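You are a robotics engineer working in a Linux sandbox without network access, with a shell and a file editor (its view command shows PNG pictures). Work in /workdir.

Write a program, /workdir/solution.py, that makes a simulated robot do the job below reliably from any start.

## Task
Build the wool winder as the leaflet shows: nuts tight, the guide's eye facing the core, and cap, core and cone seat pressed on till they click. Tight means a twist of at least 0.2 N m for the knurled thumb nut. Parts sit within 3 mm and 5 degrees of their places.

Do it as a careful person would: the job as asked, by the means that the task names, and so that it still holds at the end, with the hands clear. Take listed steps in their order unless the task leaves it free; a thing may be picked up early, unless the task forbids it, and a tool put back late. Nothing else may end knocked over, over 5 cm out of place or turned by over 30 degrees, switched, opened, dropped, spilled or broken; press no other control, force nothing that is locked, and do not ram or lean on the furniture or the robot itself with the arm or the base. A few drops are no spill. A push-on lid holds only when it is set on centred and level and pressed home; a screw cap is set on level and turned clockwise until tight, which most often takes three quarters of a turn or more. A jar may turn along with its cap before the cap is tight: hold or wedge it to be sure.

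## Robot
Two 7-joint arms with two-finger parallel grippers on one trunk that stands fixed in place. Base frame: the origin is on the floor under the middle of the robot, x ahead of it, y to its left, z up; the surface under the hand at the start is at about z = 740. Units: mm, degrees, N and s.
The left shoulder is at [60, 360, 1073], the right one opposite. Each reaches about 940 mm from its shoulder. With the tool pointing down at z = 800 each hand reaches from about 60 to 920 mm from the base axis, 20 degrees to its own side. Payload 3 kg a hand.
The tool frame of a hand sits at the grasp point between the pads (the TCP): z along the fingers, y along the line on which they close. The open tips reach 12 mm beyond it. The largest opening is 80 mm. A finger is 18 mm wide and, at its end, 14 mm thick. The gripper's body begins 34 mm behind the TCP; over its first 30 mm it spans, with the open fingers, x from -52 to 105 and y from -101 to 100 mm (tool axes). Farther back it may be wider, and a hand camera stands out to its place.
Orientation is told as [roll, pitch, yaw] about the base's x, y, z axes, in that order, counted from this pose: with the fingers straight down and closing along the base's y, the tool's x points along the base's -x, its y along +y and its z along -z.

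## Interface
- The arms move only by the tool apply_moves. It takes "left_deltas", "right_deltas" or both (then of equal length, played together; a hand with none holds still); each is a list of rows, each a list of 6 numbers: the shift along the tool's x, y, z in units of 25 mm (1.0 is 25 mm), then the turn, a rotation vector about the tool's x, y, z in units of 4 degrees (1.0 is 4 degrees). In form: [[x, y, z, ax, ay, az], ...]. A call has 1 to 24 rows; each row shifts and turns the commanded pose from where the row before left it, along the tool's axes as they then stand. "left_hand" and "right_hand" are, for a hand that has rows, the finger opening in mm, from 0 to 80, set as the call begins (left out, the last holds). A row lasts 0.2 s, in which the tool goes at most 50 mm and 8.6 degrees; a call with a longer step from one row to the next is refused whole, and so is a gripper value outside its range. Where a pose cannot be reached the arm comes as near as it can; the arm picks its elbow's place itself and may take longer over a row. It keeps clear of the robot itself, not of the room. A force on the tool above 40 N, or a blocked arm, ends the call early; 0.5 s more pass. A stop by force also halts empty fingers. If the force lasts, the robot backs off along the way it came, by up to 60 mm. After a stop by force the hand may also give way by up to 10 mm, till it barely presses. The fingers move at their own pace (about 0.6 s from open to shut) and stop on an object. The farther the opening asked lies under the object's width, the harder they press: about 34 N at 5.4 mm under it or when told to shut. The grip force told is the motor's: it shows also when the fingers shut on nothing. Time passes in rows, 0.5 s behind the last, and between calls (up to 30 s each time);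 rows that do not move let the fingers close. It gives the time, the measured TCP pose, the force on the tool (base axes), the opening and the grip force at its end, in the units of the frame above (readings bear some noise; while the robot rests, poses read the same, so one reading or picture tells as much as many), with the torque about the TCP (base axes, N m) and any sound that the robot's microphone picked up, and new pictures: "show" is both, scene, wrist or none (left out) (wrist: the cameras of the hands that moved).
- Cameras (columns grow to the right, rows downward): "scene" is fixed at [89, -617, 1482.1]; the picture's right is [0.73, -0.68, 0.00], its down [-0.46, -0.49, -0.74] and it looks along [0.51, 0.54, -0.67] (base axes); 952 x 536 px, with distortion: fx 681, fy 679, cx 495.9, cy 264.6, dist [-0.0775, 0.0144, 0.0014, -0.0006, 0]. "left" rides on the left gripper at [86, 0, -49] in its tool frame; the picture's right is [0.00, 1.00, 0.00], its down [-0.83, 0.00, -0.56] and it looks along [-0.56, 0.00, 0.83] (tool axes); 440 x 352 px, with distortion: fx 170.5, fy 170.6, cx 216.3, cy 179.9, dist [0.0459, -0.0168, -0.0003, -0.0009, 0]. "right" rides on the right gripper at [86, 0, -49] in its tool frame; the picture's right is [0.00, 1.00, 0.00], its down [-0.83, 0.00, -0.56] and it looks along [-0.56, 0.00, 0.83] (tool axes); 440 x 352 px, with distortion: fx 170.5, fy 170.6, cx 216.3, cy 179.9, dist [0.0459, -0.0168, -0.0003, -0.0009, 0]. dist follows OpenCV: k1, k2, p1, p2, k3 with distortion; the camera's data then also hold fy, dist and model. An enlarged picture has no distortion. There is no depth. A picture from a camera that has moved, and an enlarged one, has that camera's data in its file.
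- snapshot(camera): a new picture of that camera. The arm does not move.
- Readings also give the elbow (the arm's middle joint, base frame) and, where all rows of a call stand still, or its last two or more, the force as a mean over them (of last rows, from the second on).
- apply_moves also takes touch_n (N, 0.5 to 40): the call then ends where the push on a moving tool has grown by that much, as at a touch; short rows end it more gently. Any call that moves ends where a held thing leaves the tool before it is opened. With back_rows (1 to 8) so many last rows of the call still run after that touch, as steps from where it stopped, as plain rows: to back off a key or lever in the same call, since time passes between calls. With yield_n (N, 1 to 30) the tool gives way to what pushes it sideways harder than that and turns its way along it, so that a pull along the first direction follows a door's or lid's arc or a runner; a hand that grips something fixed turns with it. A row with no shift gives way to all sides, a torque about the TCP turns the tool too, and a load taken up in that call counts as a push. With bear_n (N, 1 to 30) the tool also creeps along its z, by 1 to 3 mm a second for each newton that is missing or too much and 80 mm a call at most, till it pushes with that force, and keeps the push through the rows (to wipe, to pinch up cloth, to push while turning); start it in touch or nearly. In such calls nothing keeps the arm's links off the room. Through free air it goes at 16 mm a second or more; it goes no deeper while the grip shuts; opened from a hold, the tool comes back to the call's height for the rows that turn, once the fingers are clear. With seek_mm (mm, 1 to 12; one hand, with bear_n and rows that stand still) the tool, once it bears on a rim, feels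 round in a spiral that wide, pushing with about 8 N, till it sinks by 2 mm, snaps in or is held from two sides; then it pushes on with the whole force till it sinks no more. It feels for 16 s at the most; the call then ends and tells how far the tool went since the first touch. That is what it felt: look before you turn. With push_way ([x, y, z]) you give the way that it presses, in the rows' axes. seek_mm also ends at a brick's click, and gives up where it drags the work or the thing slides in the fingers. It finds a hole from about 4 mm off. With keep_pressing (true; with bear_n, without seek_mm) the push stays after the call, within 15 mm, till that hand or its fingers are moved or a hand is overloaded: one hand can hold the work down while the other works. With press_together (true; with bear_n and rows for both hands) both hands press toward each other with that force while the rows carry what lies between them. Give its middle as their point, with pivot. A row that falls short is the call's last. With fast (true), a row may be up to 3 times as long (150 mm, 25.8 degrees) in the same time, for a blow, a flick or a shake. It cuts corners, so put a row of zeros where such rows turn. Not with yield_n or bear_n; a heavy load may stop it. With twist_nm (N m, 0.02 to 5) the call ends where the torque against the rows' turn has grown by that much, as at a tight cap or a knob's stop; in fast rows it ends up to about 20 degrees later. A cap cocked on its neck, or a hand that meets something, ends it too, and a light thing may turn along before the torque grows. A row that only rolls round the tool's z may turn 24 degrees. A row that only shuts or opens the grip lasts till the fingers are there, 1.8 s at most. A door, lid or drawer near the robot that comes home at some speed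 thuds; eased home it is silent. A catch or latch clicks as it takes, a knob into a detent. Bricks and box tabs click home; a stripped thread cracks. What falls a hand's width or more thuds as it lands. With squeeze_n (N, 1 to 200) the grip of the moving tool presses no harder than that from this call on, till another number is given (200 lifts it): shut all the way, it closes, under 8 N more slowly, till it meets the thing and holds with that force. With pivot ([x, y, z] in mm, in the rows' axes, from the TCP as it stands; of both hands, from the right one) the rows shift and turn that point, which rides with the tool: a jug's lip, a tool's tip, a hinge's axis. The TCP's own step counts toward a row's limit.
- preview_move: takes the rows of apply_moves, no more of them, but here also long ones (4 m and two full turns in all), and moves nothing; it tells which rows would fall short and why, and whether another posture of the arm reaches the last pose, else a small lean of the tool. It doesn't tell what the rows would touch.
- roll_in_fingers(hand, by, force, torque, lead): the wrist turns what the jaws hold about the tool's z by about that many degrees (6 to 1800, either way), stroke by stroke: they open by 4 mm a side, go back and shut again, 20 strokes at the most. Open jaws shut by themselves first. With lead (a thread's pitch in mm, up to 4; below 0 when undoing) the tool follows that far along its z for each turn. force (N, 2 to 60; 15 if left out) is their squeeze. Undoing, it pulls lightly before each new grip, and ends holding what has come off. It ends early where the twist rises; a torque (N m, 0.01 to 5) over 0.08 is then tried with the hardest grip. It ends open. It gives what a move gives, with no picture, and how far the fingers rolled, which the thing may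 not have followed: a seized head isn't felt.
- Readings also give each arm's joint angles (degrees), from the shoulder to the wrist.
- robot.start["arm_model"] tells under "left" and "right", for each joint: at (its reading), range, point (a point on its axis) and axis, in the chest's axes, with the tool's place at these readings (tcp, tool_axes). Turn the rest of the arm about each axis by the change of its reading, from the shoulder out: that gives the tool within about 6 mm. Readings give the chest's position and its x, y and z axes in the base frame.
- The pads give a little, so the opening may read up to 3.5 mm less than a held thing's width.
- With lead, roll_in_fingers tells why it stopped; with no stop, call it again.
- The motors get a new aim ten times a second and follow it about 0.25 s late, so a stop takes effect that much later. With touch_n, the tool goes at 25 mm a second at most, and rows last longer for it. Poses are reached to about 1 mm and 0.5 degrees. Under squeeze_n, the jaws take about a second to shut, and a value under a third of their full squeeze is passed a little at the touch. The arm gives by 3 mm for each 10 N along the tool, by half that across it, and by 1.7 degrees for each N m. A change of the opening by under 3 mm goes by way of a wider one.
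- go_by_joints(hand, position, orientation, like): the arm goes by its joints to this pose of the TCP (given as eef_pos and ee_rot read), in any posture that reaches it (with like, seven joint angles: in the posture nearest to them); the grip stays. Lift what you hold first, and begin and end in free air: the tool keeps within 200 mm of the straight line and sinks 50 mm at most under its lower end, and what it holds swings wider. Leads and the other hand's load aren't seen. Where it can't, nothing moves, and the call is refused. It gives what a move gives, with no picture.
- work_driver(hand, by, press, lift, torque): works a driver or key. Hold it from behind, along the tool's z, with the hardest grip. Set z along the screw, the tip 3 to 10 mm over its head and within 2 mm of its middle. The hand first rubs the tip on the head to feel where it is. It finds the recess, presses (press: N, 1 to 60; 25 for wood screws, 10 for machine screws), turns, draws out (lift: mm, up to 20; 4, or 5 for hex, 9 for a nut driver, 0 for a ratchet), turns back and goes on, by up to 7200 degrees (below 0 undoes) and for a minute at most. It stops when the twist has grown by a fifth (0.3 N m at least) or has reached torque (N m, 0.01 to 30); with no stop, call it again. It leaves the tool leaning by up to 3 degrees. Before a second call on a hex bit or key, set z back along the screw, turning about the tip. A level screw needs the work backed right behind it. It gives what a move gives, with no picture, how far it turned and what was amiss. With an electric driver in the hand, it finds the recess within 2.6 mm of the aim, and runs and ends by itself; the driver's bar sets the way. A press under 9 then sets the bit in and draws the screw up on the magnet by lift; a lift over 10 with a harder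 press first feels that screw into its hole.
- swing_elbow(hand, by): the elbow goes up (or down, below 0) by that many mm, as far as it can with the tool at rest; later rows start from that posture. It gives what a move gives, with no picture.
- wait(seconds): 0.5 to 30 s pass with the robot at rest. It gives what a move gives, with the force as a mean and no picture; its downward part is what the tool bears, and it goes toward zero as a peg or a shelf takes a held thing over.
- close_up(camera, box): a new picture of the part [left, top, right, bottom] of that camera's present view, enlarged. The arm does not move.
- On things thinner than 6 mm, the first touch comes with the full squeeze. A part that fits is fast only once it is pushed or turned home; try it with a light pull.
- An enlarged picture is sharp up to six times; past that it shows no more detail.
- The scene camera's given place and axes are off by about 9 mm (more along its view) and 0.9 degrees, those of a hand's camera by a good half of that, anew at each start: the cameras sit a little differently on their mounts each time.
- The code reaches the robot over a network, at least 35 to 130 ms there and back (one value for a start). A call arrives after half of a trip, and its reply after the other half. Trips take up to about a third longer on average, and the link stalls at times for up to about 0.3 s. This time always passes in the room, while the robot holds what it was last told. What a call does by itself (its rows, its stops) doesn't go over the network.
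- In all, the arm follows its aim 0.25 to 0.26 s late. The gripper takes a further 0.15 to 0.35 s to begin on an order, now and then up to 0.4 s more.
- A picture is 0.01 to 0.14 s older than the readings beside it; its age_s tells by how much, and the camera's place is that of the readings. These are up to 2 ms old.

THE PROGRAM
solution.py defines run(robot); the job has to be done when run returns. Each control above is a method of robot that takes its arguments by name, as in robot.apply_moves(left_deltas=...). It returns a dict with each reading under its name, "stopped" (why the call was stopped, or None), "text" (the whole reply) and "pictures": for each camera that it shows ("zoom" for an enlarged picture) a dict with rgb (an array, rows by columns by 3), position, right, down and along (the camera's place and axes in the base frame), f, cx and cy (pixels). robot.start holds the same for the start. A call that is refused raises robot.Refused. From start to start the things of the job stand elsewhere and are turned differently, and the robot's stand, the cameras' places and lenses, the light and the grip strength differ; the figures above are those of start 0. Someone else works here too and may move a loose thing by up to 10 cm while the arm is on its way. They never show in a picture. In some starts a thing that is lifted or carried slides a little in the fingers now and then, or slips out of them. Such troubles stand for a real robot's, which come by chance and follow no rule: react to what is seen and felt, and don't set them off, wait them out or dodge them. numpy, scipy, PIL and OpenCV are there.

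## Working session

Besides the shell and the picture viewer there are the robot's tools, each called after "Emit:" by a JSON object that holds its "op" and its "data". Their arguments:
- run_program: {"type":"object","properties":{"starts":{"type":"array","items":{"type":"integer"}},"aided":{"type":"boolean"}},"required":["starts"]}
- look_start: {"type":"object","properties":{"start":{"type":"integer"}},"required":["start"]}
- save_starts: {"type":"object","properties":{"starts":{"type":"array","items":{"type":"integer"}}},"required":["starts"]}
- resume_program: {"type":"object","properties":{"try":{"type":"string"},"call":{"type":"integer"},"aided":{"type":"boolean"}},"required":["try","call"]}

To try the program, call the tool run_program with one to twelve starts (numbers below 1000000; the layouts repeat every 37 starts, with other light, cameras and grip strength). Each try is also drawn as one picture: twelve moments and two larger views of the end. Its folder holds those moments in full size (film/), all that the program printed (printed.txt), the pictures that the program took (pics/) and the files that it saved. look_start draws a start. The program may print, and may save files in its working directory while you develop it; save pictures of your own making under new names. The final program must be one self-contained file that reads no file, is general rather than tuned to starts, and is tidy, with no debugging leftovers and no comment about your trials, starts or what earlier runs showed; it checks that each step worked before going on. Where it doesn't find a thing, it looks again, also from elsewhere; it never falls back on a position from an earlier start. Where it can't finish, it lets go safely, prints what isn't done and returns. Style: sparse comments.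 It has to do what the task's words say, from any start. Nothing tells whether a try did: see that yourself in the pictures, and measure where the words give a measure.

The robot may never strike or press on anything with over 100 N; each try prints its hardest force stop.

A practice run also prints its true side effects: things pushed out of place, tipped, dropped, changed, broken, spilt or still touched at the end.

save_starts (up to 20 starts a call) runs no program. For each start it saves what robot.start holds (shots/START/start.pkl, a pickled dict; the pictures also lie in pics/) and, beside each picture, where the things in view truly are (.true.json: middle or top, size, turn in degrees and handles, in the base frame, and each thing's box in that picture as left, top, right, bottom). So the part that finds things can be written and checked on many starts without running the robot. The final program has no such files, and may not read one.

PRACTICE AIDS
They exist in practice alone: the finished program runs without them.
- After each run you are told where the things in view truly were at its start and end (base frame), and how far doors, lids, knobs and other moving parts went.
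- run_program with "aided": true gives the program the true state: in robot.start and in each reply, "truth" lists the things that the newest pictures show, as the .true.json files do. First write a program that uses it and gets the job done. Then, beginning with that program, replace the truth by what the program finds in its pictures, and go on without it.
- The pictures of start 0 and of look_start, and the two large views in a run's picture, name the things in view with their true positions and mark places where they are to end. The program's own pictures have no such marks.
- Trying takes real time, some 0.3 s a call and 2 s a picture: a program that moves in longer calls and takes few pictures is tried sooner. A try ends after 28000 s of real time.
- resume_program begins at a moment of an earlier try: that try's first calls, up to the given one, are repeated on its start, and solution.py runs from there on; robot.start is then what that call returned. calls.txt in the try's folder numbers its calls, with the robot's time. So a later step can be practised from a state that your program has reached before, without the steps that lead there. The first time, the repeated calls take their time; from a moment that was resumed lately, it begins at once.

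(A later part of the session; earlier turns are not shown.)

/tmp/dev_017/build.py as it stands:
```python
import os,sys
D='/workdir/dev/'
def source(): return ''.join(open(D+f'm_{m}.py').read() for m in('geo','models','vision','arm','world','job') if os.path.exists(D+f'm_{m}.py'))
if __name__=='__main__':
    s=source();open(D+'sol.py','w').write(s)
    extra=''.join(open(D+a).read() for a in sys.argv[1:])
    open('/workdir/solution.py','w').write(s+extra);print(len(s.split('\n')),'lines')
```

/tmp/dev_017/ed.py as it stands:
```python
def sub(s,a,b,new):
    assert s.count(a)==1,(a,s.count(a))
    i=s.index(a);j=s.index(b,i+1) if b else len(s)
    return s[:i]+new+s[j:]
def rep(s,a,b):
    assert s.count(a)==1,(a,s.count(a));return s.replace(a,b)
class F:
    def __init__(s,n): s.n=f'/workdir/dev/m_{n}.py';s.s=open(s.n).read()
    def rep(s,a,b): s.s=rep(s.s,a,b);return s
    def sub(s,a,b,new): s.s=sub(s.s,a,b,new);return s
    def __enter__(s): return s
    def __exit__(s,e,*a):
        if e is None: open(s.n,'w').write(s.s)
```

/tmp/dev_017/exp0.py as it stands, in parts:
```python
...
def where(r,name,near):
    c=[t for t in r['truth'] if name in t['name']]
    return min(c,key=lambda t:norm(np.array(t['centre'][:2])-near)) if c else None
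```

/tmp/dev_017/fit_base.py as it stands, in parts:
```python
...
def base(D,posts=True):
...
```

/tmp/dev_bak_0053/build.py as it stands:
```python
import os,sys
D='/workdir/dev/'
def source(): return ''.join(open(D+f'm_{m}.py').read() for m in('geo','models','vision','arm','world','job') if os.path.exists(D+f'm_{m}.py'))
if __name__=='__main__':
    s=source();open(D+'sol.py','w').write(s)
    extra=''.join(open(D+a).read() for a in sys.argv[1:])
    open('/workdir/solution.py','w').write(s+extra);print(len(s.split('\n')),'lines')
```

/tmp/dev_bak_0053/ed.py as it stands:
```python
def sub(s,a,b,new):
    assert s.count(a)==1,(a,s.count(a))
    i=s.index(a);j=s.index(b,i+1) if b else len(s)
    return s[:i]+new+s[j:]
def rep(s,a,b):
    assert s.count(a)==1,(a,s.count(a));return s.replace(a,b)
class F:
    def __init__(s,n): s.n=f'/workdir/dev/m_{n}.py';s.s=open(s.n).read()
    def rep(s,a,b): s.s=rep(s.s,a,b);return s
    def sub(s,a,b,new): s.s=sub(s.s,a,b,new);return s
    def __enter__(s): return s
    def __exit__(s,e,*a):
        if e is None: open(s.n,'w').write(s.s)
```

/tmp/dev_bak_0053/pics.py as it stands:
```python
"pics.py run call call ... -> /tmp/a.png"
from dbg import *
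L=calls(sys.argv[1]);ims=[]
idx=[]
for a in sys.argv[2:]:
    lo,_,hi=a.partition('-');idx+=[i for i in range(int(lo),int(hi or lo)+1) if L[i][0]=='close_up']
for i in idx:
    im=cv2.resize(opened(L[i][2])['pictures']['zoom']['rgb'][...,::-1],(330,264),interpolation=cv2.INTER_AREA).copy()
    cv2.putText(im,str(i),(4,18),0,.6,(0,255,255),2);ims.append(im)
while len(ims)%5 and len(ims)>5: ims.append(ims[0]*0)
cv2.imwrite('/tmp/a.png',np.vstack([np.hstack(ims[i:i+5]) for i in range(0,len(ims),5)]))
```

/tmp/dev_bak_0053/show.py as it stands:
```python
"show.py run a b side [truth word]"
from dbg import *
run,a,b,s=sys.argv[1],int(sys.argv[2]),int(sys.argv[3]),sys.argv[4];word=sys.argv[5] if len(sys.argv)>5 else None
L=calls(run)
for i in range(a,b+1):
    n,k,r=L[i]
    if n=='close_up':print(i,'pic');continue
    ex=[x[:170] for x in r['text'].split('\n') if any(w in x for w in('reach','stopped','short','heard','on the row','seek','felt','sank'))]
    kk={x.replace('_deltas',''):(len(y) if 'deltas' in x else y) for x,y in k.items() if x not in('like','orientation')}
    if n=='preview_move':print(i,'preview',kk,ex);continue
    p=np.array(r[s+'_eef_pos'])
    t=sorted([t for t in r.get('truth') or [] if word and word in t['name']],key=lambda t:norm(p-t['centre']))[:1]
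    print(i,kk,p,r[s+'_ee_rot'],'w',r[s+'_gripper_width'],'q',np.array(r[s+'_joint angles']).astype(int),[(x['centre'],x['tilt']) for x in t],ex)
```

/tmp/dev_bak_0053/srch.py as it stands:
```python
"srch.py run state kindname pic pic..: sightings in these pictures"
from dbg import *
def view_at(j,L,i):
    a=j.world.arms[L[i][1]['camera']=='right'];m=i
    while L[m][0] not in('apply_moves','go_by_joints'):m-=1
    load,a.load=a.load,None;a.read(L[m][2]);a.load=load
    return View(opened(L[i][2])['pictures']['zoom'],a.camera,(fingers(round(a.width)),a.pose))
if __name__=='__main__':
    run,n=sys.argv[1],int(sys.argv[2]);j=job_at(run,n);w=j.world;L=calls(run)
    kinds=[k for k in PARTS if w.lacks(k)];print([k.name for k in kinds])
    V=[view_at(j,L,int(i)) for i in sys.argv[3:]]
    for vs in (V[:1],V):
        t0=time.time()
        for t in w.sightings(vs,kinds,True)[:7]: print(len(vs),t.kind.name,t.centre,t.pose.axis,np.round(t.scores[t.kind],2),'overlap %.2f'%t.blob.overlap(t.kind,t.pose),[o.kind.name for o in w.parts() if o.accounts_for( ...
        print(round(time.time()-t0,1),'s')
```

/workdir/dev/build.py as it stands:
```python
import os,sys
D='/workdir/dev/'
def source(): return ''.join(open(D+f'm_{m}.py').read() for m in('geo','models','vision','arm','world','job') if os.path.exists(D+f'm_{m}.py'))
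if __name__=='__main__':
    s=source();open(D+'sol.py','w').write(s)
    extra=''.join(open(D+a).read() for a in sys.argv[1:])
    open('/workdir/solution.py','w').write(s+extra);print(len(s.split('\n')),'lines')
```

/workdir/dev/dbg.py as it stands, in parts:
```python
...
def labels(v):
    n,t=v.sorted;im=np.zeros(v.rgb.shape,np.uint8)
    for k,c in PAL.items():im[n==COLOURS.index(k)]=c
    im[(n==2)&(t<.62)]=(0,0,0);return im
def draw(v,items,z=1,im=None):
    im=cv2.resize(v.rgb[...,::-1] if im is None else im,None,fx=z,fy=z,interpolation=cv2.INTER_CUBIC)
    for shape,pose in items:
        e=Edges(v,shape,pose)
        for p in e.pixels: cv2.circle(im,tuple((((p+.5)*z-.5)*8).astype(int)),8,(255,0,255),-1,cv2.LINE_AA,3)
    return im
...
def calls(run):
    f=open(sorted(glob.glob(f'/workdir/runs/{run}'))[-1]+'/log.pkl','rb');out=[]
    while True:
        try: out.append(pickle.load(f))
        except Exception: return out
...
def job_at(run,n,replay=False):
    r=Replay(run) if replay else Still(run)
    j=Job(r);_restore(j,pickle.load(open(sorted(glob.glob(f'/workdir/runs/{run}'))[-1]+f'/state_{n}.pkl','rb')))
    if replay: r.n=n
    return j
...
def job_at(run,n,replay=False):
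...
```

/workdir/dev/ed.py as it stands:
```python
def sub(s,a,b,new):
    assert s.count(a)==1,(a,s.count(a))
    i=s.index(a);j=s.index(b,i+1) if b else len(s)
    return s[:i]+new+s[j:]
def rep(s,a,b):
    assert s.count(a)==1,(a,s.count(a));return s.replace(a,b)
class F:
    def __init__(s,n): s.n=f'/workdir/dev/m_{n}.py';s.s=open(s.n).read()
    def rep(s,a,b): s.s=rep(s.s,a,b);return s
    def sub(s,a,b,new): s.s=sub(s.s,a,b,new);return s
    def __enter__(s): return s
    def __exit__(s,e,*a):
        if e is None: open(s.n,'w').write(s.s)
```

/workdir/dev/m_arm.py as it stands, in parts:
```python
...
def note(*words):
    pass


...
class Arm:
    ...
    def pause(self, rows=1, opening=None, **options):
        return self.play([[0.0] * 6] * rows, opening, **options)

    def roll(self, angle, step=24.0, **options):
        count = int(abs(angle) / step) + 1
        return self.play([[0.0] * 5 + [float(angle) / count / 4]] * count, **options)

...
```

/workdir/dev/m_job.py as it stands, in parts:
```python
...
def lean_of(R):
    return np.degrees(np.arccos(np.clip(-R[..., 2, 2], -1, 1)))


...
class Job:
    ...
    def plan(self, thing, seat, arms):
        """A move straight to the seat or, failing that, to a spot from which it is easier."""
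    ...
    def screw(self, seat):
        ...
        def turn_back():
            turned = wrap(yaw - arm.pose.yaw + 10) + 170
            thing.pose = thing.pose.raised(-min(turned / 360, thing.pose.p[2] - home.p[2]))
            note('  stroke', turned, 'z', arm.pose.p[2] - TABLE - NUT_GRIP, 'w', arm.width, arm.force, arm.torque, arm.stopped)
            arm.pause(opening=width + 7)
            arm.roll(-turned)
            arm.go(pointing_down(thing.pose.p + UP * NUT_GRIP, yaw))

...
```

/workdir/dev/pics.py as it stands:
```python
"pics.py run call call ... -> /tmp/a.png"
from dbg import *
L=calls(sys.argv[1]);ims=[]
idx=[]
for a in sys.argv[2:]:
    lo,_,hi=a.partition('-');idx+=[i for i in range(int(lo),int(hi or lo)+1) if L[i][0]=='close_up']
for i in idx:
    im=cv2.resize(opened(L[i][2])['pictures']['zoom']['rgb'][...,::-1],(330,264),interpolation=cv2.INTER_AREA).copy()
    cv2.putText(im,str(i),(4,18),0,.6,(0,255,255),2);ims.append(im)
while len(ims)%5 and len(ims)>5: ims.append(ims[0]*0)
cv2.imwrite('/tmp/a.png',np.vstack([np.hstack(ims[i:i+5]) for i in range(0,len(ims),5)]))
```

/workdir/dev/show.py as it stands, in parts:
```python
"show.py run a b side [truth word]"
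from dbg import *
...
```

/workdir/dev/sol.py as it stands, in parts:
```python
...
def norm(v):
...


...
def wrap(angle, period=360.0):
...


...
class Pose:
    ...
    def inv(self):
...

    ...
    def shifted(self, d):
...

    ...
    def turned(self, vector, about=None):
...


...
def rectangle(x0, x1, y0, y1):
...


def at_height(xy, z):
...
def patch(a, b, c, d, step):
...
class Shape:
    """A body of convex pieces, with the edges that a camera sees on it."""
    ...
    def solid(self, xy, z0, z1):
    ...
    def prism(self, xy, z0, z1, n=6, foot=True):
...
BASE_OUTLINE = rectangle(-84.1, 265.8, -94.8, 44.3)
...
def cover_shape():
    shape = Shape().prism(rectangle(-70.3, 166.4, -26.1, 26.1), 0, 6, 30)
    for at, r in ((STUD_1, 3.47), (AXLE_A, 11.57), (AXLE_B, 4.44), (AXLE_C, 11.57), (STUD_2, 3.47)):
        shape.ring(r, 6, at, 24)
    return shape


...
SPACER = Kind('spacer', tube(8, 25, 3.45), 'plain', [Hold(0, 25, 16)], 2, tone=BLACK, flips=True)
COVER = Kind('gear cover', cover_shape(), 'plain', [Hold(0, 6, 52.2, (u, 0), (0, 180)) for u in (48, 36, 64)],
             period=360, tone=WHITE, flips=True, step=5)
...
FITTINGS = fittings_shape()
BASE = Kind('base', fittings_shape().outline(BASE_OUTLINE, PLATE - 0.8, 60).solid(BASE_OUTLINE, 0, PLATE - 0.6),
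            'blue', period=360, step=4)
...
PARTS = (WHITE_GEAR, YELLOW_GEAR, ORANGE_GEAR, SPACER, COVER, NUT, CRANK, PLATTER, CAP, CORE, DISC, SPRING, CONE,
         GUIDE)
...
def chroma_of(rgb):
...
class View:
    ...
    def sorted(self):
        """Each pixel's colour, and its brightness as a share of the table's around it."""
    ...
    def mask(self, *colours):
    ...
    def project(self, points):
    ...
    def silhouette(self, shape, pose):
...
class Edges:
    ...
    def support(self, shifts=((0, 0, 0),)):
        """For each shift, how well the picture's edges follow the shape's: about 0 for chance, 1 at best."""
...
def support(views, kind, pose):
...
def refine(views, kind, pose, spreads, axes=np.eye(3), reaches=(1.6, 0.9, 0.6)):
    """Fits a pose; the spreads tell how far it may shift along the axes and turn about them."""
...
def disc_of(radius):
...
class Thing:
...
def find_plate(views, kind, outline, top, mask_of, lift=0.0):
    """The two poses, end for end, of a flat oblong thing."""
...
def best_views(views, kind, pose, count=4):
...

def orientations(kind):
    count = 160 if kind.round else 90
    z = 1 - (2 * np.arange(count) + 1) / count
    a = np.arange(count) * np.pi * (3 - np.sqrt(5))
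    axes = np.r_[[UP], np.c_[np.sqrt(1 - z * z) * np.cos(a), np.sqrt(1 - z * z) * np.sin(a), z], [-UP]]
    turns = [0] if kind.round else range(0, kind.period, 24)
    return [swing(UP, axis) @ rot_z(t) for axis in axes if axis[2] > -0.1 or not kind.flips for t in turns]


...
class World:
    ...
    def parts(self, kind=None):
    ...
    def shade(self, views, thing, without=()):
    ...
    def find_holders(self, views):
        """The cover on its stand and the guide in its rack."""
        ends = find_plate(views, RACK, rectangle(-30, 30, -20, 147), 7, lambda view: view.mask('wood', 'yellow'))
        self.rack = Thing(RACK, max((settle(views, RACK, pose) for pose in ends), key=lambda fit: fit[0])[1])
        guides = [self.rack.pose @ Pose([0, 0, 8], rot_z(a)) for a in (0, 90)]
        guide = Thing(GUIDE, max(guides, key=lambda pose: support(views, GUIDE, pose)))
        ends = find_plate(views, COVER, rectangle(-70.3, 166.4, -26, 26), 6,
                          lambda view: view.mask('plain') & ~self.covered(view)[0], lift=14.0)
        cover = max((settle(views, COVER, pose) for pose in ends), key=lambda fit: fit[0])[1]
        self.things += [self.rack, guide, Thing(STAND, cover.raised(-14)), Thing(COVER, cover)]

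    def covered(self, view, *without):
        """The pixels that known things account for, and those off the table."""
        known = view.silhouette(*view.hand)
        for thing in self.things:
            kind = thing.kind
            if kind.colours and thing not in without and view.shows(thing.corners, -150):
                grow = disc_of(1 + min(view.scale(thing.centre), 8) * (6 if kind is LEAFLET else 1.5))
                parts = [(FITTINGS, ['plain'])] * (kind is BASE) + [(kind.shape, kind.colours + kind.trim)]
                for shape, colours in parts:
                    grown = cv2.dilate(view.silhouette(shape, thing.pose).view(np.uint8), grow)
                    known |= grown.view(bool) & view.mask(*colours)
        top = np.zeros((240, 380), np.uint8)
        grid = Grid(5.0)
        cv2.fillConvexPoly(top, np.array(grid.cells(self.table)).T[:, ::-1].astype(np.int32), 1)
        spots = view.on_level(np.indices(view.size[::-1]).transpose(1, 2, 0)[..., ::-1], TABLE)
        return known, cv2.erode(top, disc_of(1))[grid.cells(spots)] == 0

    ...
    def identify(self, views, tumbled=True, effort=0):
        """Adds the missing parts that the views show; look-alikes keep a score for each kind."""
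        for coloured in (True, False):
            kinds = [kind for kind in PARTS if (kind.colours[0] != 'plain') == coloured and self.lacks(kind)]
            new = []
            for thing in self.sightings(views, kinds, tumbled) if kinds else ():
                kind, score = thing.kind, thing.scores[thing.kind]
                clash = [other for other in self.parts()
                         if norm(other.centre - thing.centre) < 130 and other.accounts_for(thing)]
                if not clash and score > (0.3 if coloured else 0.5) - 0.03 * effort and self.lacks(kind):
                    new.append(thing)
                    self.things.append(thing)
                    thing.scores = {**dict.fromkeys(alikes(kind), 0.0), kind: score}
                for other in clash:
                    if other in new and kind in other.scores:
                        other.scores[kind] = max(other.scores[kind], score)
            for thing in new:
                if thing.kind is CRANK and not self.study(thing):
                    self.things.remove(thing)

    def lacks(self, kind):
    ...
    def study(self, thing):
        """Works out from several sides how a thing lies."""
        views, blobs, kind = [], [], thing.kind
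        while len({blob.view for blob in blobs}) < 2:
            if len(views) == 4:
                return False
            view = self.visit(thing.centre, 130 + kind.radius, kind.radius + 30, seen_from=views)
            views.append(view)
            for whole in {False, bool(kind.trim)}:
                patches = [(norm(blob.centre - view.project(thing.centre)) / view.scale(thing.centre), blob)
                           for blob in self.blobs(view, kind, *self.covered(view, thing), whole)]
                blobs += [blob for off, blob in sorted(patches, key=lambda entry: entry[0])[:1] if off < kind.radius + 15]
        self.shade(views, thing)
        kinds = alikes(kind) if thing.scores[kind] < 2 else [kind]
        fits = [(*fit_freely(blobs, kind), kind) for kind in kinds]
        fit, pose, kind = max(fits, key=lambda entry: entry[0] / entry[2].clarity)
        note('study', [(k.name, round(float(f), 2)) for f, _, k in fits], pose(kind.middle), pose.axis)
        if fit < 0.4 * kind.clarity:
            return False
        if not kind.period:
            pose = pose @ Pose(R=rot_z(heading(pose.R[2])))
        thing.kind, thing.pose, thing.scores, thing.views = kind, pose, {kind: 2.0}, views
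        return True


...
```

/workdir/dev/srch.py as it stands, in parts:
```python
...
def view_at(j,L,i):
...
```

```bash
cd /workdir/dev; cat > e2.py <<'E'
from ed import F
with F('job') as f:
    f.rep("arm.pause(opening=width + 7)", "arm.pause(opening=width + 7, squeeze_n=200)")
with F('models') as f:
    f.rep("LABEL = ", "COVER_OUTLINE = rectangle(-70.3, 166.4, -26.1, 26.1)\nLABEL = ")
    f.rep("Shape().prism(rectangle(-70.3, 166.4, -26.1, 26.1), 0, 6, 30)", "Shape().prism(COVER_OUTLINE, 0, 6, 30)")
    f.rep("for u in (48, 36, 64)],", "for u in (48, 36, 60, 24, 76)],")
with F('world') as f:
    f.rep("ends = find_plate(views, COVER, rectangle(-70.3, 166.4, -26, 26), 6,\n                          lambda view: view.mask('plain') & ~self.covered(view)[0], lift=14.0)",
          "ends = find_plate(views, COVER, COVER_OUTLINE, 6, lambda view: view.mask('plain') & ~self.covered(view)[0], 14.0)")
    f.rep("def orientations(kind):", '''def fill_with_cover(signs, pose):
    """Moves the cover's face over the pixels that speak for it (1) and off those that speak against it (-1)."""
    outline = at_height(COVER_OUTLINE, 3) - COVER.middle
    face, wider = patch(*outline[[0, 1, 3, 2]], 8), outline + np.sign(outline) * [5, 5, 0]
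    rim = np.vstack([np.linspace(a, b, int(norm(b - a) / 6)) for a, b in zip(wider, np.roll(wider, 1, 0))])
    centre, random = pose(COVER.middle), np.random.default_rng(0)
    mean, spread = np.zeros(6), np.diag([15, 15, 20, 22, 10, 8]) ** 2
    for _ in range(16):
        x = random.multivariate_normal(mean, spread, 400)
        R = pose.R @ Rotation.from_rotvec(x[:, 3:], degrees=True).as_matrix()
        points, score = np.r_[face, rim] @ R.transpose(0, 2, 1) + centre + x[:, None, :3], 0
        for view, sign in signs.items():
            seen = cv2.remap(sign, np.float32(view.project(points)), None, cv2.INTER_LINEAR)
            score += seen[:, :len(face)].mean(1) - 0.6 * np.maximum(seen[:, len(face):], 0).mean(1)
        best = x[score.argsort()[-50:]]
        mean, spread = best.mean(0), 0.3 * spread + 0.7 * np.cov(best.T)
    return pose.turned(pose.R @ mean[3:], centre).shifted(mean[:3])


def orientations(kind):''')
    f.rep("    def covered(self, view, *without):", '''    def find_cover(self, views):
        """Looks for the cover, which may lie on other things and lean."""
        signs, fits = {}, []
        for view in views:
            known, outside = self.covered(view)
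            white = view.mask('plain') & (view.sorted[1] > 0.6) & ~outside
            signs[view] = np.float32(~known) * np.where(white, 1, -1).astype(np.float32)
        for lift in (0, 25, 50):
            with contextlib.suppress(Trouble):
                start = find_plate(views, COVER, COVER_OUTLINE, 6, lambda view: signs[view] > 0, lift)[0]
                near = best_views(self.shade(views, Thing(COVER, start)), COVER, start)
                pose = fill_with_cover({view: signs[view] for view in near}, start) if near else start
                for end in (pose, pose.turned(pose.axis * 180, pose(COVER.middle))):
                    end = refine(near, COVER, end, (4, 4, 4, 5, 5, 5), reaches=(4, 3, 2, 1.4, 0.9, 0.6))
                    fits.append((support(near, COVER, end), end, near))
        fit, pose, near = max(fits, key=lambda entry: entry[0], default=(0, None, None))
        note('cover', [round(float(f[0]), 2) for f in fits], pose and pose(COVER.middle), pose and pose.axis)
        if fit > 0.4:
            self.things.append(Thing(COVER, pose))
            self.things[-1].views = near

    def covered(self, view, *without):''')
    f.rep("""        for coloured in (True, False):
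            kinds = [kind for kind in PARTS if (kind.colours[0] != 'plain') == coloured and self.lacks(kind)]
""", """        if self.lacks(COVER):
            self.find_cover(views)
        for coloured in (True, False):
            kinds = [kind for kind in PARTS
                     if (kind.colours[0] != 'plain') == coloured and kind is not COVER and self.lacks(kind)]
""")
    f.rep("            if len(views) == 4:\n", "            if len(views) == 4 or kind is COVER:\n")
E
python e2.py; python build.py; export OMP_NUM_THREADS=1 OPENBLAS_NUM_THREADS=1; grep -A8 "DROP gear cover" ../runs/018_start5/notes.txt | cut -c1-150; cat > t1.py <<'E'
from srch import *
def test(run,n,sets):
    j=job_at(run,n);w=j.world;L=calls(run)
    print(run,[ (t['centre'],t['tilt'],t['yaw']) for t in L[sets[0][0]+1][2]['truth'] if 'cover' in t['name']])
    for s in sets:
        w.things=[t for t in w.things if t.kind is not COVER]
        V=[view_at(j,L,i) for i in s if L[i][0]=='close_up'];t0=time.time();w.find_cover(V)
        print(len(V),'views',round(time.time()-t0,1),'s',[t.pose.yaw for t in w.parts(COVER)])
        if w.parts(COVER) and s is sets[0]:
            c=w.parts(COVER)[0];cv2.imwrite('/tmp/%s.png'%run,draw(V[0],[(COVER.shape,c.pose)]))
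            m=j.plan(c,j.seats[5],w.arms);print('move',m and (m.arm.side,m.grip.inv.p,lean_of((c.pose@m.grip.inv).R),bool(m.seat)))
test('019_start6',159,[[114],[117],[114,117],range(118,131),range(132,145),range(146,159)])
E
python t1.py
```

```text
2162 lines
019_start6 [([620.0, 51.0, 771.0], 3, -87.0)]
cover [0.0, 0.0, 0.1, 0.09] [629.32  59.96 756.94] [-0.78  0.12  0.61]
1 views 2.3 s []
cover [0.0, 0.0, 0.49, 0.49] [661.02  53.03 724.19] [-0.26  0.35  0.9 ]
1 views 2.1 s [-102.4623583765009]
cover [0.16, 0.14] [633.22  57.33 755.07] [0.25 0.3  0.92]
2 views 2.8 s []
cover [0.0, 0.0] [632.  16. 743.] [0. 0. 1.]
8 views 2.2 s []
cover [0.0, 0.0, 0.32, 0.33, 0.24, 0.24] [640.74  36.35 729.16] [0.16 0.42 0.89]
8 views 3.7 s []
cover [] None None
8 views 2.3 s []
```

```bash
cd /workdir/dev; export OMP_NUM_THREADS=1 OPENBLAS_NUM_THREADS=1; grep "DROP" ../runs/018_start5/notes.txt | cut -c1-150; cat > t2.py <<'E'
from srch import *
run='019_start6';j=job_at(run,159);w=j.world;L=calls(run)
w.things=[t for t in w.things if t.kind is not COVER]
ims=[]
for i in (114,117,119,127,147):
    v=view_at(j,L,i);known,out=w.covered(v)
    white=v.mask('plain')&(v.sorted[1]>0.6)&~out
    s=np.float32(~known)*np.where(white,1,-1)
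    ims.append(np.vstack([cv2.resize(x,(380,304)) for x in (labels(v),np.dstack([np.uint8(128+127*s)]*3))]))
cv2.imwrite('/tmp/a.png',np.hstack(ims))
E
python t2.py
```

```text
[41 90s] DROP white gear [406.48 121.23 801.46]
[438 985s] DROP axle cap [ 497.53 -186.17  774.16]
[522 1149s] DROP tension disc [ 467.02 -203.22  774.33]
[726 1486s] DROP yarn guide [ 397.02 -221.74  803.7 ]
```

View /tmp/a.png

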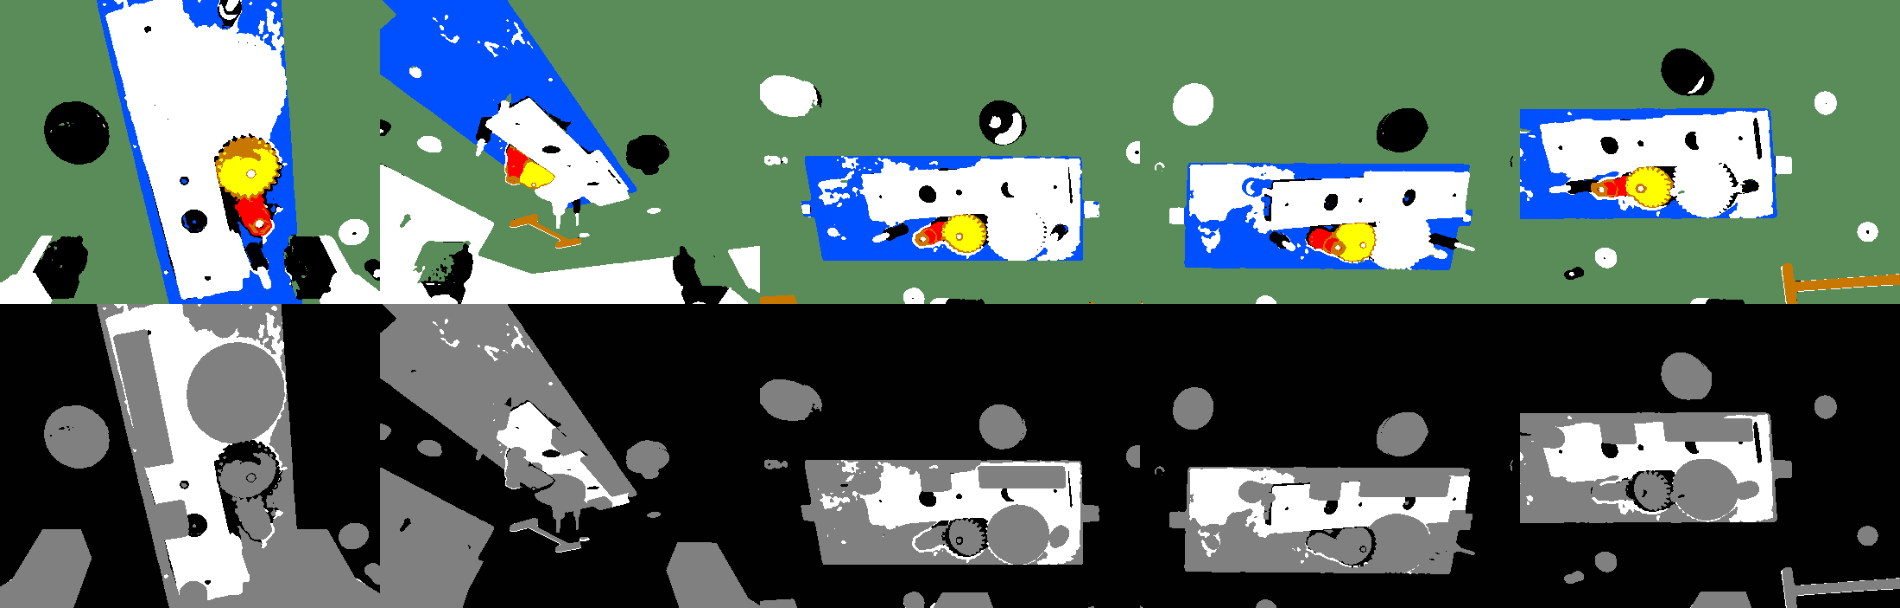

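```bash
cd /workdir/dev; export OMP_NUM_THREADS=1 OPENBLAS_NUM_THREADS=1; cat > t2.py <<'E'
from srch import *
import os
for d in sorted(glob.glob('/workdir/runs/01[6-9]_*')):
    run=os.path.basename(d);n=min(int(x.split('_')[-1][:-4]) for x in glob.glob(d+'/state_*'))
    j=job_at(run,n);w=j.world;L=calls(run);c=w.parts(COVER)[0];A=[];B=[]
    for i in range(1,n):
        if L[i][0]!='close_up':continue
        v=view_at(j,L,i);ch,li=chroma_of(v.rgb);ch=ch-v.camera.tint
        m=cv2.erode(v.silhouette(COVER.shape,c.pose).view(np.uint8),disc_of(3))>0
        if m.sum()>1500:A.append(np.r_[np.percentile(v.sorted[1][m],20),np.median(ch[m],0)])
        m=(cv2.erode(v.silhouette(Shape().solid(BASE_OUTLINE,11,12),w.base.pose).view(np.uint8),disc_of(3))>0)&~v.silhouette(FITTINGS,w.base.pose)&v.mask('plain')&~v.silhouette(*v.hand)
        if m.sum()>1500:B.append(np.r_[np.percentile(v.sorted[1][m],80),np.median(ch[m],0)])
    A,B=np.array(A),np.array(B)
    print(run,'cover tone',A[:,0].min().round(2),A[:,0].max().round(2),'chroma',A[:,1:].mean(0),*(('| base-as-plain',len(B),B[:,0].max().round(2),B[:,1:].mean(0)) if len(B) else ()))
E
python t2.py
```

```text
016_start15 cover tone 0.37 1.51 chroma [-0.08 -0.1 ] | base-as-plain 11 1.54 [-0.18  0.05]
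016_start17 cover tone 0.27 1.63 chroma [-0.03 -0.13] | base-as-plain 11 2.02 [-0.18  0.05]
016_start18 cover tone 1.61 1.69 chroma [-0.03 -0.13] | base-as-plain 9 1.63 [-0.16  0.04]
016_start3 cover tone 0.4 1.66 chroma [-0.05 -0.14] | base-as-plain 14 1.54 [-0.16  0.05]
017_start0 cover tone 1.46 1.7 chroma [-0.01 -0.17] | base-as-plain 9 1.83 [-0.16  0.06]
017_start12 cover tone 0.96 1.66 chroma [-0.04 -0.13] | base-as-plain 8 1.4 [-0.17  0.06]
017_start14 cover tone 1.53 1.79 chroma [-0.04 -0.11] | base-as-plain 11 1.65 [-0.18  0.06]
017_start3 cover tone 0.4 1.65 chroma [-0.05 -0.14] | base-as-plain 12 1.53 [-0.16  0.05]
018_start1 cover tone 1.6 1.69 chroma [-0.03 -0.14] | base-as-plain 11 1.44 [-0.18  0.05]
018_start2 cover tone 1.69 1.74 chroma [ 0.01 -0.14] | base-as-plain 11 1.81 [-0.16  0.06]
018_start4 cover tone 0.36 1.74 chroma [-0.04 -0.14] | base-as-plain 10 1.48 [-0.18  0.06]
018_start5 cover tone 1.17 1.66 chroma [-0.03 -0.13] | base-as-plain 9 1.55 [-0.17  0.06]
019_start10 cover tone 1.14 1.69 chroma [-0.03 -0.14] | base-as-plain 11 1.48 [-0.17  0.05]
019_start11 cover tone 0.91 1.72 chroma [-0.01 -0.13] | base-as-plain 10 1.71 [-0.16  0.06]
019_start38 cover tone 1.64 1.73 chroma [-0.03 -0.14] | base-as-plain 8 1.35 [-0.17  0.07]
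019_start49 cover tone 0.26 1.66 chroma [-0.05 -0.15] | base-as-plain 9 1.39 [-0.17  0.06]
019_start6 cover tone 1.17 1.58 chroma [-0.07 -0.1 ] | base-as-plain 10 1.35 [-0.18  0.05]
019_start7 cover tone 0.38 1.69 chroma [-0.04 -0.13] | base-as-plain 11 1.47 [-0.17  0.05]
019_start8 cover tone 1.7 1.73 chroma [-0.03 -0.14] | base-as-plain 9 1.77 [-0.17  0.06]
019_start9 cover tone 1.57 1.6 chroma [-0.05 -0.12] | base-as-plain 11 1.79 [-0.17  0.06]
```

```bash
cd /workdir/dev; export OMP_NUM_THREADS=1 OPENBLAS_NUM_THREADS=1; cat > e3.py <<'E'
from ed import F
with F('vision') as f:
    f.rep('''"""Each pixel's colour, and its brightness as a share of the table's around it."""''',
          '''"""Each pixel's colour, its brightness as a share of the table's around it, and whether it is bluish."""''')
    f.rep("        return names, tone\n", "        return names, tone, (chroma[..., 1] - chroma[..., 0] > 0.13) & (tone > 0.5)\n")
with F('world') as f:
    f.rep("""            known, outside = self.covered(view)
            white = view.mask('plain') & (view.sorted[1] > 0.6) & ~outside
            signs[view] = np.float32(~known) * np.where(white, 1, -1).astype(np.float32)
""", """            (known, outside), (_, tone, bluish) = self.covered(view), view.sorted
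            white = view.mask('plain') & (tone > 0.8) & ~bluish & ~outside
            signs[view] = np.float32(np.where(white, 1 - 0.6 * known, -1) * ~view.silhouette(*view.hand))
""")
    f.rep("lambda view: signs[view] > 0, lift)[0]", "lambda view: signs[view] > 0, lift)[0]")
    f.rep("""                    known |= grown.view(bool) & view.mask(*colours)
""", """                    known |= grown.view(bool) & (view.mask(*colours) | view.sorted[2] & (kind is BASE))
""")
with F('vision') as f: pass
E
python e3.py; sed -i 's/n,t=v.sorted;/n,t=v.sorted[:2];/' dbg.py; python build.py; python t1.py; cat > t2.py <<'E'
from srch import *
ims=[]
for run,n,pics in (('019_start6',159,(114,117,119,127,147)),):
  j=job_at(run,n);w=j.world;L=calls(run)
  w.things=[t for t in w.things if t.kind is not COVER]
  for i in pics:
    v=view_at(j,L,i);known,out=w.covered(v)
    white=v.mask('plain')&(v.sorted[1]>0.8)&~out&~v.sorted[2]
    s=np.where(white,1-.6*known,-1)*~v.silhouette(*v.hand)
    l=labels(v);l[known]=128
    ims.append(np.vstack([cv2.resize(x,(380,304)) for x in (l,np.dstack([np.uint8(128+127*s)]*3))]))
cv2.imwrite('/tmp/a.png',np.hstack(ims))
E
python t2.py
```

```text
2162 lines
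019_start6 [([620.0, 51.0, 771.0], 3, -87.0)]
cover [0.0, 0.0, 0.84, 0.92, 0.84, 0.92] [620.14  50.79 771.79] [-0.    0.06  1.  ]
1 views 2.4 s [-87.09679734384005]
move ('left', array([36.,  0., 12.]), np.float64(4.712818706841532), True)
cover [0.0, 0.0, 0.47, 0.46, 0.52, 0.41] [638.53  53.54 749.67] [-0.13  0.18  0.97]
1 views 2.4 s [85.85793212479305]
cover [0.0, 0.0, 0.77, 0.85, 0.21, 0.21] [619.99  50.49 770.77] [-0.    0.06  1.  ]
2 views 2.9 s [-87.05004472927314]
cover [0.0, 0.0, 0.72, 0.76, 0.72, 0.76] [619.1   48.8  772.77] [0.   0.05 1.  ]
8 views 3.6 s [-86.82313079983824]
cover [0.32, 0.3, 0.7, 0.78, 0.7, 0.77] [618.89  50.71 772.18] [0.02 0.07 1.  ]
8 views 5.6 s [-87.60196741899234]
cover [0.0, 0.0, 0.61, 0.57, 0.48, 0.61] [619.53  48.18 767.66] [-0.01  0.08  1.  ]
8 views 3.7 s [-86.82303463562424]
```

View /tmp/a.png

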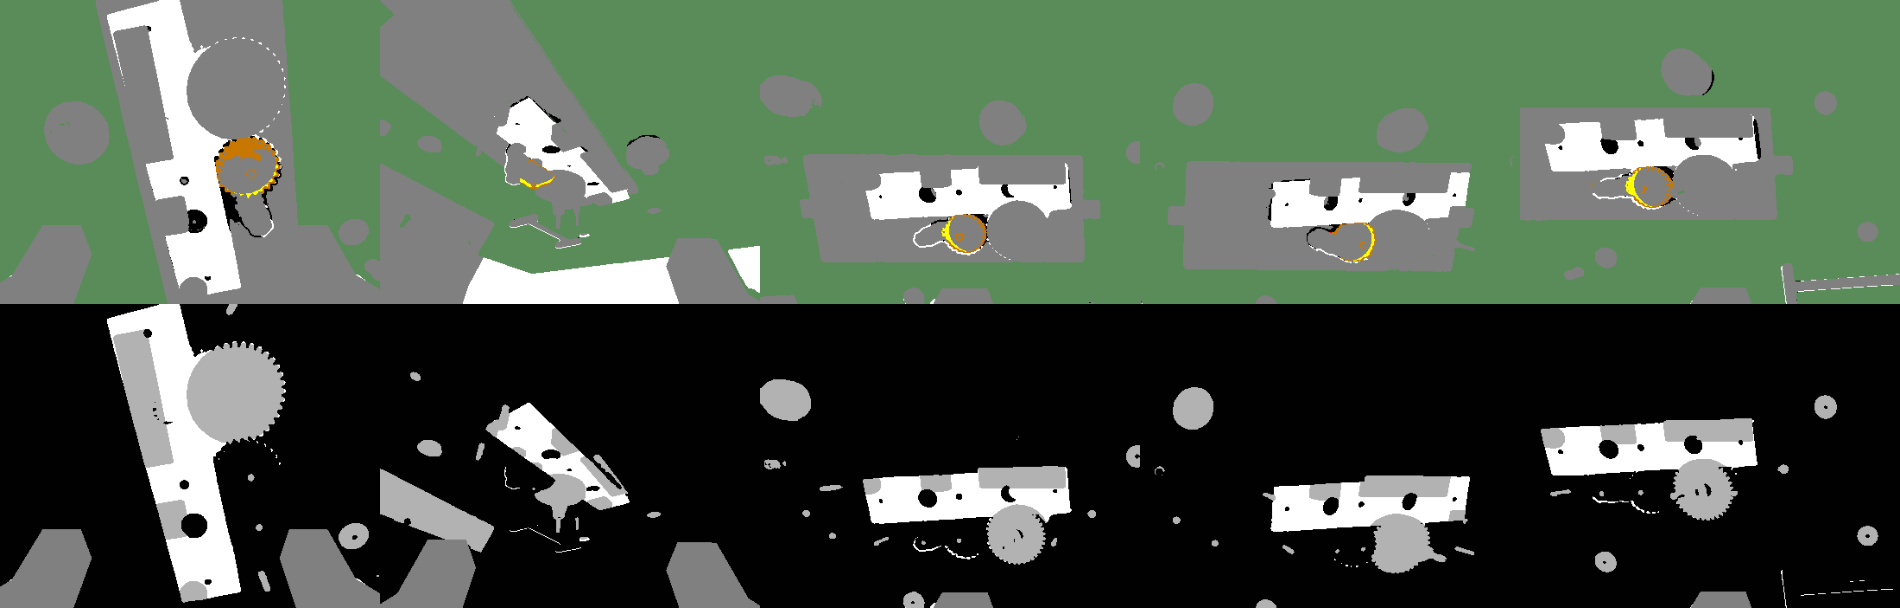

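```bash
cd /workdir/dev; export OMP_NUM_THREADS=1 OPENBLAS_NUM_THREADS=1; cat > e4.py <<'E'
from ed import F
with F('world') as f:
    f.rep("def orientations(kind):", '''def fit_cover(views, pose):
    """The better of the cover's two fits, end for end; only its small hole tells them apart."""
    ends = [refine(views, COVER, end, (4, 4, 4, 5, 5, 5), reaches=WIDE)
            for end in (pose, pose.turned(pose.axis * 180, pose(COVER.middle)))]
    return max(((support(views, COVER, end), end) for end in ends), key=first)


def orientations(kind):''')
    f.rep("""                for end in (pose, pose.turned(pose.axis * 180, pose(COVER.middle))):
                    end = refine(near, COVER, end, (4, 4, 4, 5, 5, 5), reaches=(4, 3, 2, 1.4, 0.9, 0.6))
                    fits.append((support(near, COVER, end), end, near))
""", """                fits.append((*fit_cover(near, pose), near))
""")
    f.rep("reaches=(4, 3, 2, 1.4, 0.9, 0.6))", "reaches=WIDE)")
    f.rep("def find_cover(self, views):", "def find_cover(self, views, effort):")
    f.rep("self.find_cover(views)", "self.find_cover(views, effort)")
    f.rep("        if fit > 0.4:\n", "        if fit > 0.55 - 0.04 * effort:\n")
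    f.rep("""        if thing.views:
            pose = refine(""", """        if thing.views and thing.kind is COVER:
            fits.append((*fit_cover(views[:2], thing.pose), COVER))
        elif thing.views:
            pose = refine(""")
    f.s=f.s.replace("key=lambda entry: entry[0])","key=first)").replace("key=lambda option: option[0])","key=first)").replace("key=lambda fit: fit[0])","key=first)")
with F('job') as f:
    f.s=f.s.replace("key=lambda entry: entry[0])","key=first)").replace("key=lambda option: option[0])","key=first)")
    print([l for l in f.s.split('\n') if 'first' in l and 'key=first' not in l])
with F('vision') as f:
    f.rep("FAINT = 0.25\n","FAINT = 0.25\nWIDE = (4, 3, 2, 1.4, 0.9, 0.6)\n")
for m in ('world','job'):
    with F(m) as f: f.s=f.s.replace("key=first)","key=by_first)")
with F('geo') as f:
    f.rep("def wrap(", "def by_first(entry):\n    return entry[0]\n\n\ndef wrap(")
E
python e4.py >/dev/null; python build.py; sed -i 's/w.find_cover(V)/w.find_cover(V,0)/' t1.py; python t1.py; grep -n -B6 -A3 "TROUBLE" ../runs/019_start8/notes.txt | grep -v "torque\|stroke" | cut -c1-260 | tail -42
```

```text
2174 lines
019_start6 [([620.0, 51.0, 771.0], 3, -87.0)]
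cover [0.0, 0.92, 0.92] [620.14  50.79 771.79] [-0.    0.06  1.  ]
1 views 2.9 s [-87.09679734384005]
move ('left', array([36.,  0., 12.]), np.float64(4.712818706841532), True)
cover [0.0, 0.47, 0.52] [638.53  53.54 749.67] [-0.13  0.18  0.97]
1 views 3.4 s []
cover [0.0, 0.85, 0.21] [619.99  50.49 770.77] [-0.    0.06  1.  ]
2 views 4.0 s [-87.05004472927314]
cover [0.0, 0.76, 0.76] [619.1   48.8  772.77] [0.   0.05 1.  ]
8 views 5.3 s [-86.82313079983824]
cover [0.32, 0.78, 0.77] [618.89  50.71 772.18] [0.02 0.07 1.  ]
8 views 6.7 s [-87.60196741899234]
cover [0.0, 0.61, 0.61] [619.53  48.18 767.66] [-0.01  0.08  1.  ]
8 views 4.7 s [-86.82303463562424]
50-[119 210s] examine spacer ((spacer 0.01) (axle cap 0.01) (tension spring 0.01)) [-1.29  1.01 -0.  ]
51:[128 226s] TROUBLE Trouble('the spacer could not be taken') ((left [862.7 411.3 852.1] None) (right [ 433.9 -483.5 1029.5] None))
52-[128 226s] == fit spacer
53-[131 233s] examine spacer ((spacer 0.15) (axle cap 0.59) (tension spring 0.21)) [-1.48  1.1  -0.  ]
54-[131 233s] == fit spacer
--
57-[133 236s] search spacer 0
58-[141 250s] examine spacer ((spacer 0.77) (axle cap 0.56) (tension spring 0.35)) [-1.72 -0.03  0.01]
59-[143 250s] grasp left spacer tcp in part [-6.76  1.81 25.  ] lean 40.0 roll (710.23 -220.1) q7 -181.6
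60-[146 255s]   shut 14.1 error [-1.71  2.83  0.49] force [-0.3  0.2  0.8]
61-[149 263s]   load (0.82 0.7) [ 0.62 -0.41 -0.39] [ 0.12 -0.15  0.1 ]
62-[152 266s] set down spacer 1.0 [499.36 160.12 753.5 ]
63:[155 274s] TROUBLE Blocked('the left arm did not get through') ((left [441.2 371.8 956.7] None) (right [ 427.9 -479.2 1030.3] None))
64-[159 280s] == fit spacer
65-[161 284s] examine spacer ((spacer 0.78)) [ 0.42 -0.69  0.05]
66-[161 284s] grasp left spacer tcp in part [ 0.  0. 22.] lean 0.0 roll (408.8 -5.48) q7 -7.8
--
137-[365 643s] search crank 2
138-[383 678s] study ((crank 0.23)) [ 711.92 -189.8   756.56] [ 0.77  0.62 -0.13]
139-[383 678s] search crank 3
140-[401 711s] study ((crank 0.2)) [ 711.49 -189.97  757.04] [ 0.77  0.62 -0.15]
141-[401 711s] search crank 4
142-[419 742s] study ((crank 0.77)) [ 701.55 -196.7   752.59] [-0.73 -0.68  0.02]
143:[419 742s] TROUBLE Trouble('no crank is in sight') ((left [ 430.8  477.1 1028.8] None) (right [ 721.1 -209.2  850.2] None))
144-[419 742s] == fit crank
145-[421 756s] examine crank ((crank 0.68)) [-0.43  0.06  0.27]
146-[421 756s] grasp right crank tcp in part [-0. -4.  4.] lean 8.16 roll (604.46 -23.69) q7 -7.9
--
165-[463 845s] unwind left (119.4 33.3 -138.8 150.1 25.4 58.6 -37.9)
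166-[467 853s] examine platter ((platter 0.64)) [-1.98  0.57 -0.13]
167-[468 853s] grasp right platter tcp in part [-0.  0. 38.] lean 16.0 roll (703.38 0.07) q7 2.8
168-[471 858s]   shut 21.7 error [-1.34 -1.15 -0.27] force [ 0.7  0.4 -0.6]
169-[473 858s] meeting [ 500.   -100.    845.11] [ 0.07  0.96 -0.27] [-0.23  0.28  0.93] [496.3   28.59 859.97] [ 0.07 -0.96 -0.27] [ 0.23  0.28 -0.93]
170-[476 867s] socket 0.54 0.83 0.28 [ 0.65  0.7  -0.5 ]
171:[479 877s] TROUBLE Blocked('the right arm did not get through') ((left [ 430.6  479.  1029.4] None) (right [536.1 -70.1 849.3] None))
172:[482 879s] TROUBLE Refused('it found no way there; nothing moved') ((left [ 430.5  480.5 1030.7] None) (right [534.9 -70.8 857.3] None))
173-[484 881s]   load (0.67 0.61) [-0.75  0.11 -0.33] [ 0.15  0.08 -0.04]
174-[488 885s] set down platter 0.71 [480.57 -79.9  761.36]
175:[491 890s] TROUBLE Blocked('the right arm did not get through') ((left [ 430.5  480.5 1030.7] None) (right [ 451.8 -246.1  914.5] None))
176-[495 897s] == fit platter
177-[497 900s] examine platter ((platter 0.64)) [-0.07 -0.97 -0.02]
178-[497 900s] grasp right platter tcp in part [ 0.  0. 35.] lean 0.0 roll (426.54 -11.42) q7 1.2
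```

```bash
cd /workdir/dev; export OMP_NUM_THREADS=1 OPENBLAS_NUM_THREADS=1; python show.py 019_start8 467 494 right | cut -c1-330;  sed -n 128,143p ../runs/019_start8/notes.txt | cut -c1-130; python pics.py 019_start8 380-383 416-421
```

```text
467 pic
468 preview {'right': 1} ['every row is in reach']
469 {'right': 2, 'right_hand': 35.0} [ 886.5 -360.3  804.2] [0.1, -16.0, -0.2] w 35.1 q [-2 65  4 59 -5 39  2] [] []
470 {'right': 6, 'touch_n': 12} [ 892.5 -360.5  778. ] [0.1, -16.0, -0.2] w 35.1 q [-2 71  4 52 -5 40  2] [] []
471 {'right': 1, 'squeeze_n': 200, 'right_hand': 0.0} [ 893.3 -360.3  777.6] [0.1, -16.0, 0.3] w 21.7 q [-2 71  4 52 -5 40  1] [] []
472 preview {'right': 16} ['every row is in reach']
473 preview {'left': 16} ['every row is in reach']
474 {'left': 18, 'left_hand': 80.0} [ 892.9 -360.4  777.5] [0.1, -16.0, 0.3] w 21.6 q [-2 71  4 52 -5 40  1] [] []
475 {'right': 20} [ 496.  -102.5  843.4] [41.4, 68.9, -50.5] w 21.6 q [-49  50  61 137  76  32   4] [] []
476 pic
477 {'left': 18} [ 496.3 -102.5  843.4] [41.4, 68.8, -50.5] w 21.6 q [-49  50  61 137  76  32   4] [] []
478 {'right': 15} [ 498.4 -102.2  844.3] [0.1, -16.1, 0.0] w 21.8 q [  18   32   24  112  133  -32 -102] [] []
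479 {'right': 10} [536.1 -70.1 849.3] [-0.1, -15.7, 7.1] w 21.8 q [  34   37    2   96  163  -33 -138] [] ['right hand out of reach, approached as far as the arm can: row 2 (row 2: joint 5, 6 at its end (1 is at the shoulder); short by 11.0 mm and 1.0 degrees)']
480 {'left': 1} [536.1 -70.3 849.3] [-0.1, -15.7, 7.1] w 21.8 q [  34   37    2   96  163  -33 -137] [] []
481 {'hand': 'left', 'position': [430.0, 480.0, 1030.0]} [536.1 -70.5 849.3] [-0.1, -15.7, 7.1] w 21.8 q [  34   37    2   96  163  -33 -137] [] []
482 {'right': 6} [534.9 -70.8 857.3] [-0.1, -16.2, 7.6] w 21.8 q [  34   36    2   97  162  -33 -138] [] ['right hand out of reach, approached as far as the arm can: row 1 (row 1: joint 5, 6 at its end (1 is at the shoulder); short by 21.0 mm and 1.0 degrees)']
483 {'right': 4} [478.8 -79.7 793.1] [0.4, -16.0, -3.8] w 21.8 q [  40   36    3  110  146  -25 -103] [] []
484 pic
485 {'right': 1} [478.5 -79.5 787.1] [0.5, -16.0, -3.7] w 21.8 q [  40   37    3  110  146  -24 -103] [] []
486 {'right': 1} [478.6 -79.6 786.8] [-0.1, -16.1, -3.0] w 21.8 q [  40   37    3  110  145  -24 -103] [] []
487 {'right': 1} [477.5 -80.4 787.8] [0.4, -16.3, -3.6] w 21.8 q [  41   37    2  110  145  -24 -102] [] []
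488 {'right': 4, 'touch_n': 4.0} [478.5 -80.  777.9] [0.4, -16.3, -3.6] w 21.8 q [  41   38    2  110  144  -23 -101] [] ["stopped in row 4 (right hand): the force on the tool changed by as much as was asked; the commanded pose now lies on the row's line, as far along as the tool got"]
489 {'right': 1, 'right_hand': 33.7} [478.5 -80.  777.9] [0.4, -16.3, -3.6] w 33.5 q [  41   38    2  110  144  -23 -101] [] []
490 {'right': 3} [464.9 -80.  818.9] [0.4, -16.4, -3.6] w 33.5 q [  39   32    5  113  145  -26 -102] [] []
491 {'right': 12} [ 451.8 -246.1  914.5] [0.3, -10.2, -2.0] w 33.5 q [  -1   12   23  127  164  -32 -144] [] ['right hand out of reach, approached as far as the arm can: row 6 (row 6: joint 5, 6 at its end (1 is at the shoulder); short by 8.0 mm and 1.0 degrees)']
492 {'left': 1} [ 452.2 -245.8  914.5] [0.3, -10.1, -2.1] w 33.5 q [  -1   12   23  127  164  -32 -143] [] []
493 {'hand': 'left', 'position': [430.0, 480.0, 1030.0]} [ 452.2 -245.8  914.5] [0.3, -10.1, -2.1] w 33.5 q [  -1   12   23  127  164  -32 -143] [] []
494 {'right': 4} [ 451.3 -245.9  918.5] [0.4, -10.6, -2.1] w 33.5 q [  -1   11   23  128  164  -32 -144] [] ['right hand out of reach, approached as far as the arm can: row 1 (row 1: joint 5, 6 at its end (1 is at the shoulder); short by 26.0 mm and 0.0 degrees)']
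[312 553s]   stroke 300.7 z 44.9 w 26.0 [-3.3  1.6  2.3] [ 0.04  0.   -0.03] None
[317 562s]   stroke 300.5 z 44.3 w 25.6 [-0.9  0.8  1.5] [0.03 0.02 0.03] None
[322 571s]   stroke 56.4 z 43.9 w 25.8 [ 1.8  1.1 -0.2] [-0.03  0.03  0.1 ] stopped in row 4 (left hand): the torque grew by the a
[327 582s]   torque -140.0 [0.4 1.4 2.2] [0.15 0.11 0.44] None
[329 585s] == fit crank
[329 585s] search crank 0
[347 610s] study ((crank 0.16)) [ 709.34 -192.84  754.46] [-0.44  0.5  -0.75]
[347 610s] search crank 1
[365 643s] study ((crank 0.18)) [ 711.29 -190.45  756.15] [ 0.76  0.63 -0.12]
[365 643s] search crank 2
[383 678s] study ((crank 0.23)) [ 711.92 -189.8   756.56] [ 0.77  0.62 -0.13]
[383 678s] search crank 3
[401 711s] study ((crank 0.2)) [ 711.49 -189.97  757.04] [ 0.77  0.62 -0.15]
[401 711s] search crank 4
[419 742s] study ((crank 0.77)) [ 701.55 -196.7   752.59] [-0.73 -0.68  0.02]
[419 742s] TROUBLE Trouble('no crank is in sight') ((left [ 430.8  477.1 1028.8] None) (right [ 721.1 -209.2  850.2] None))
```

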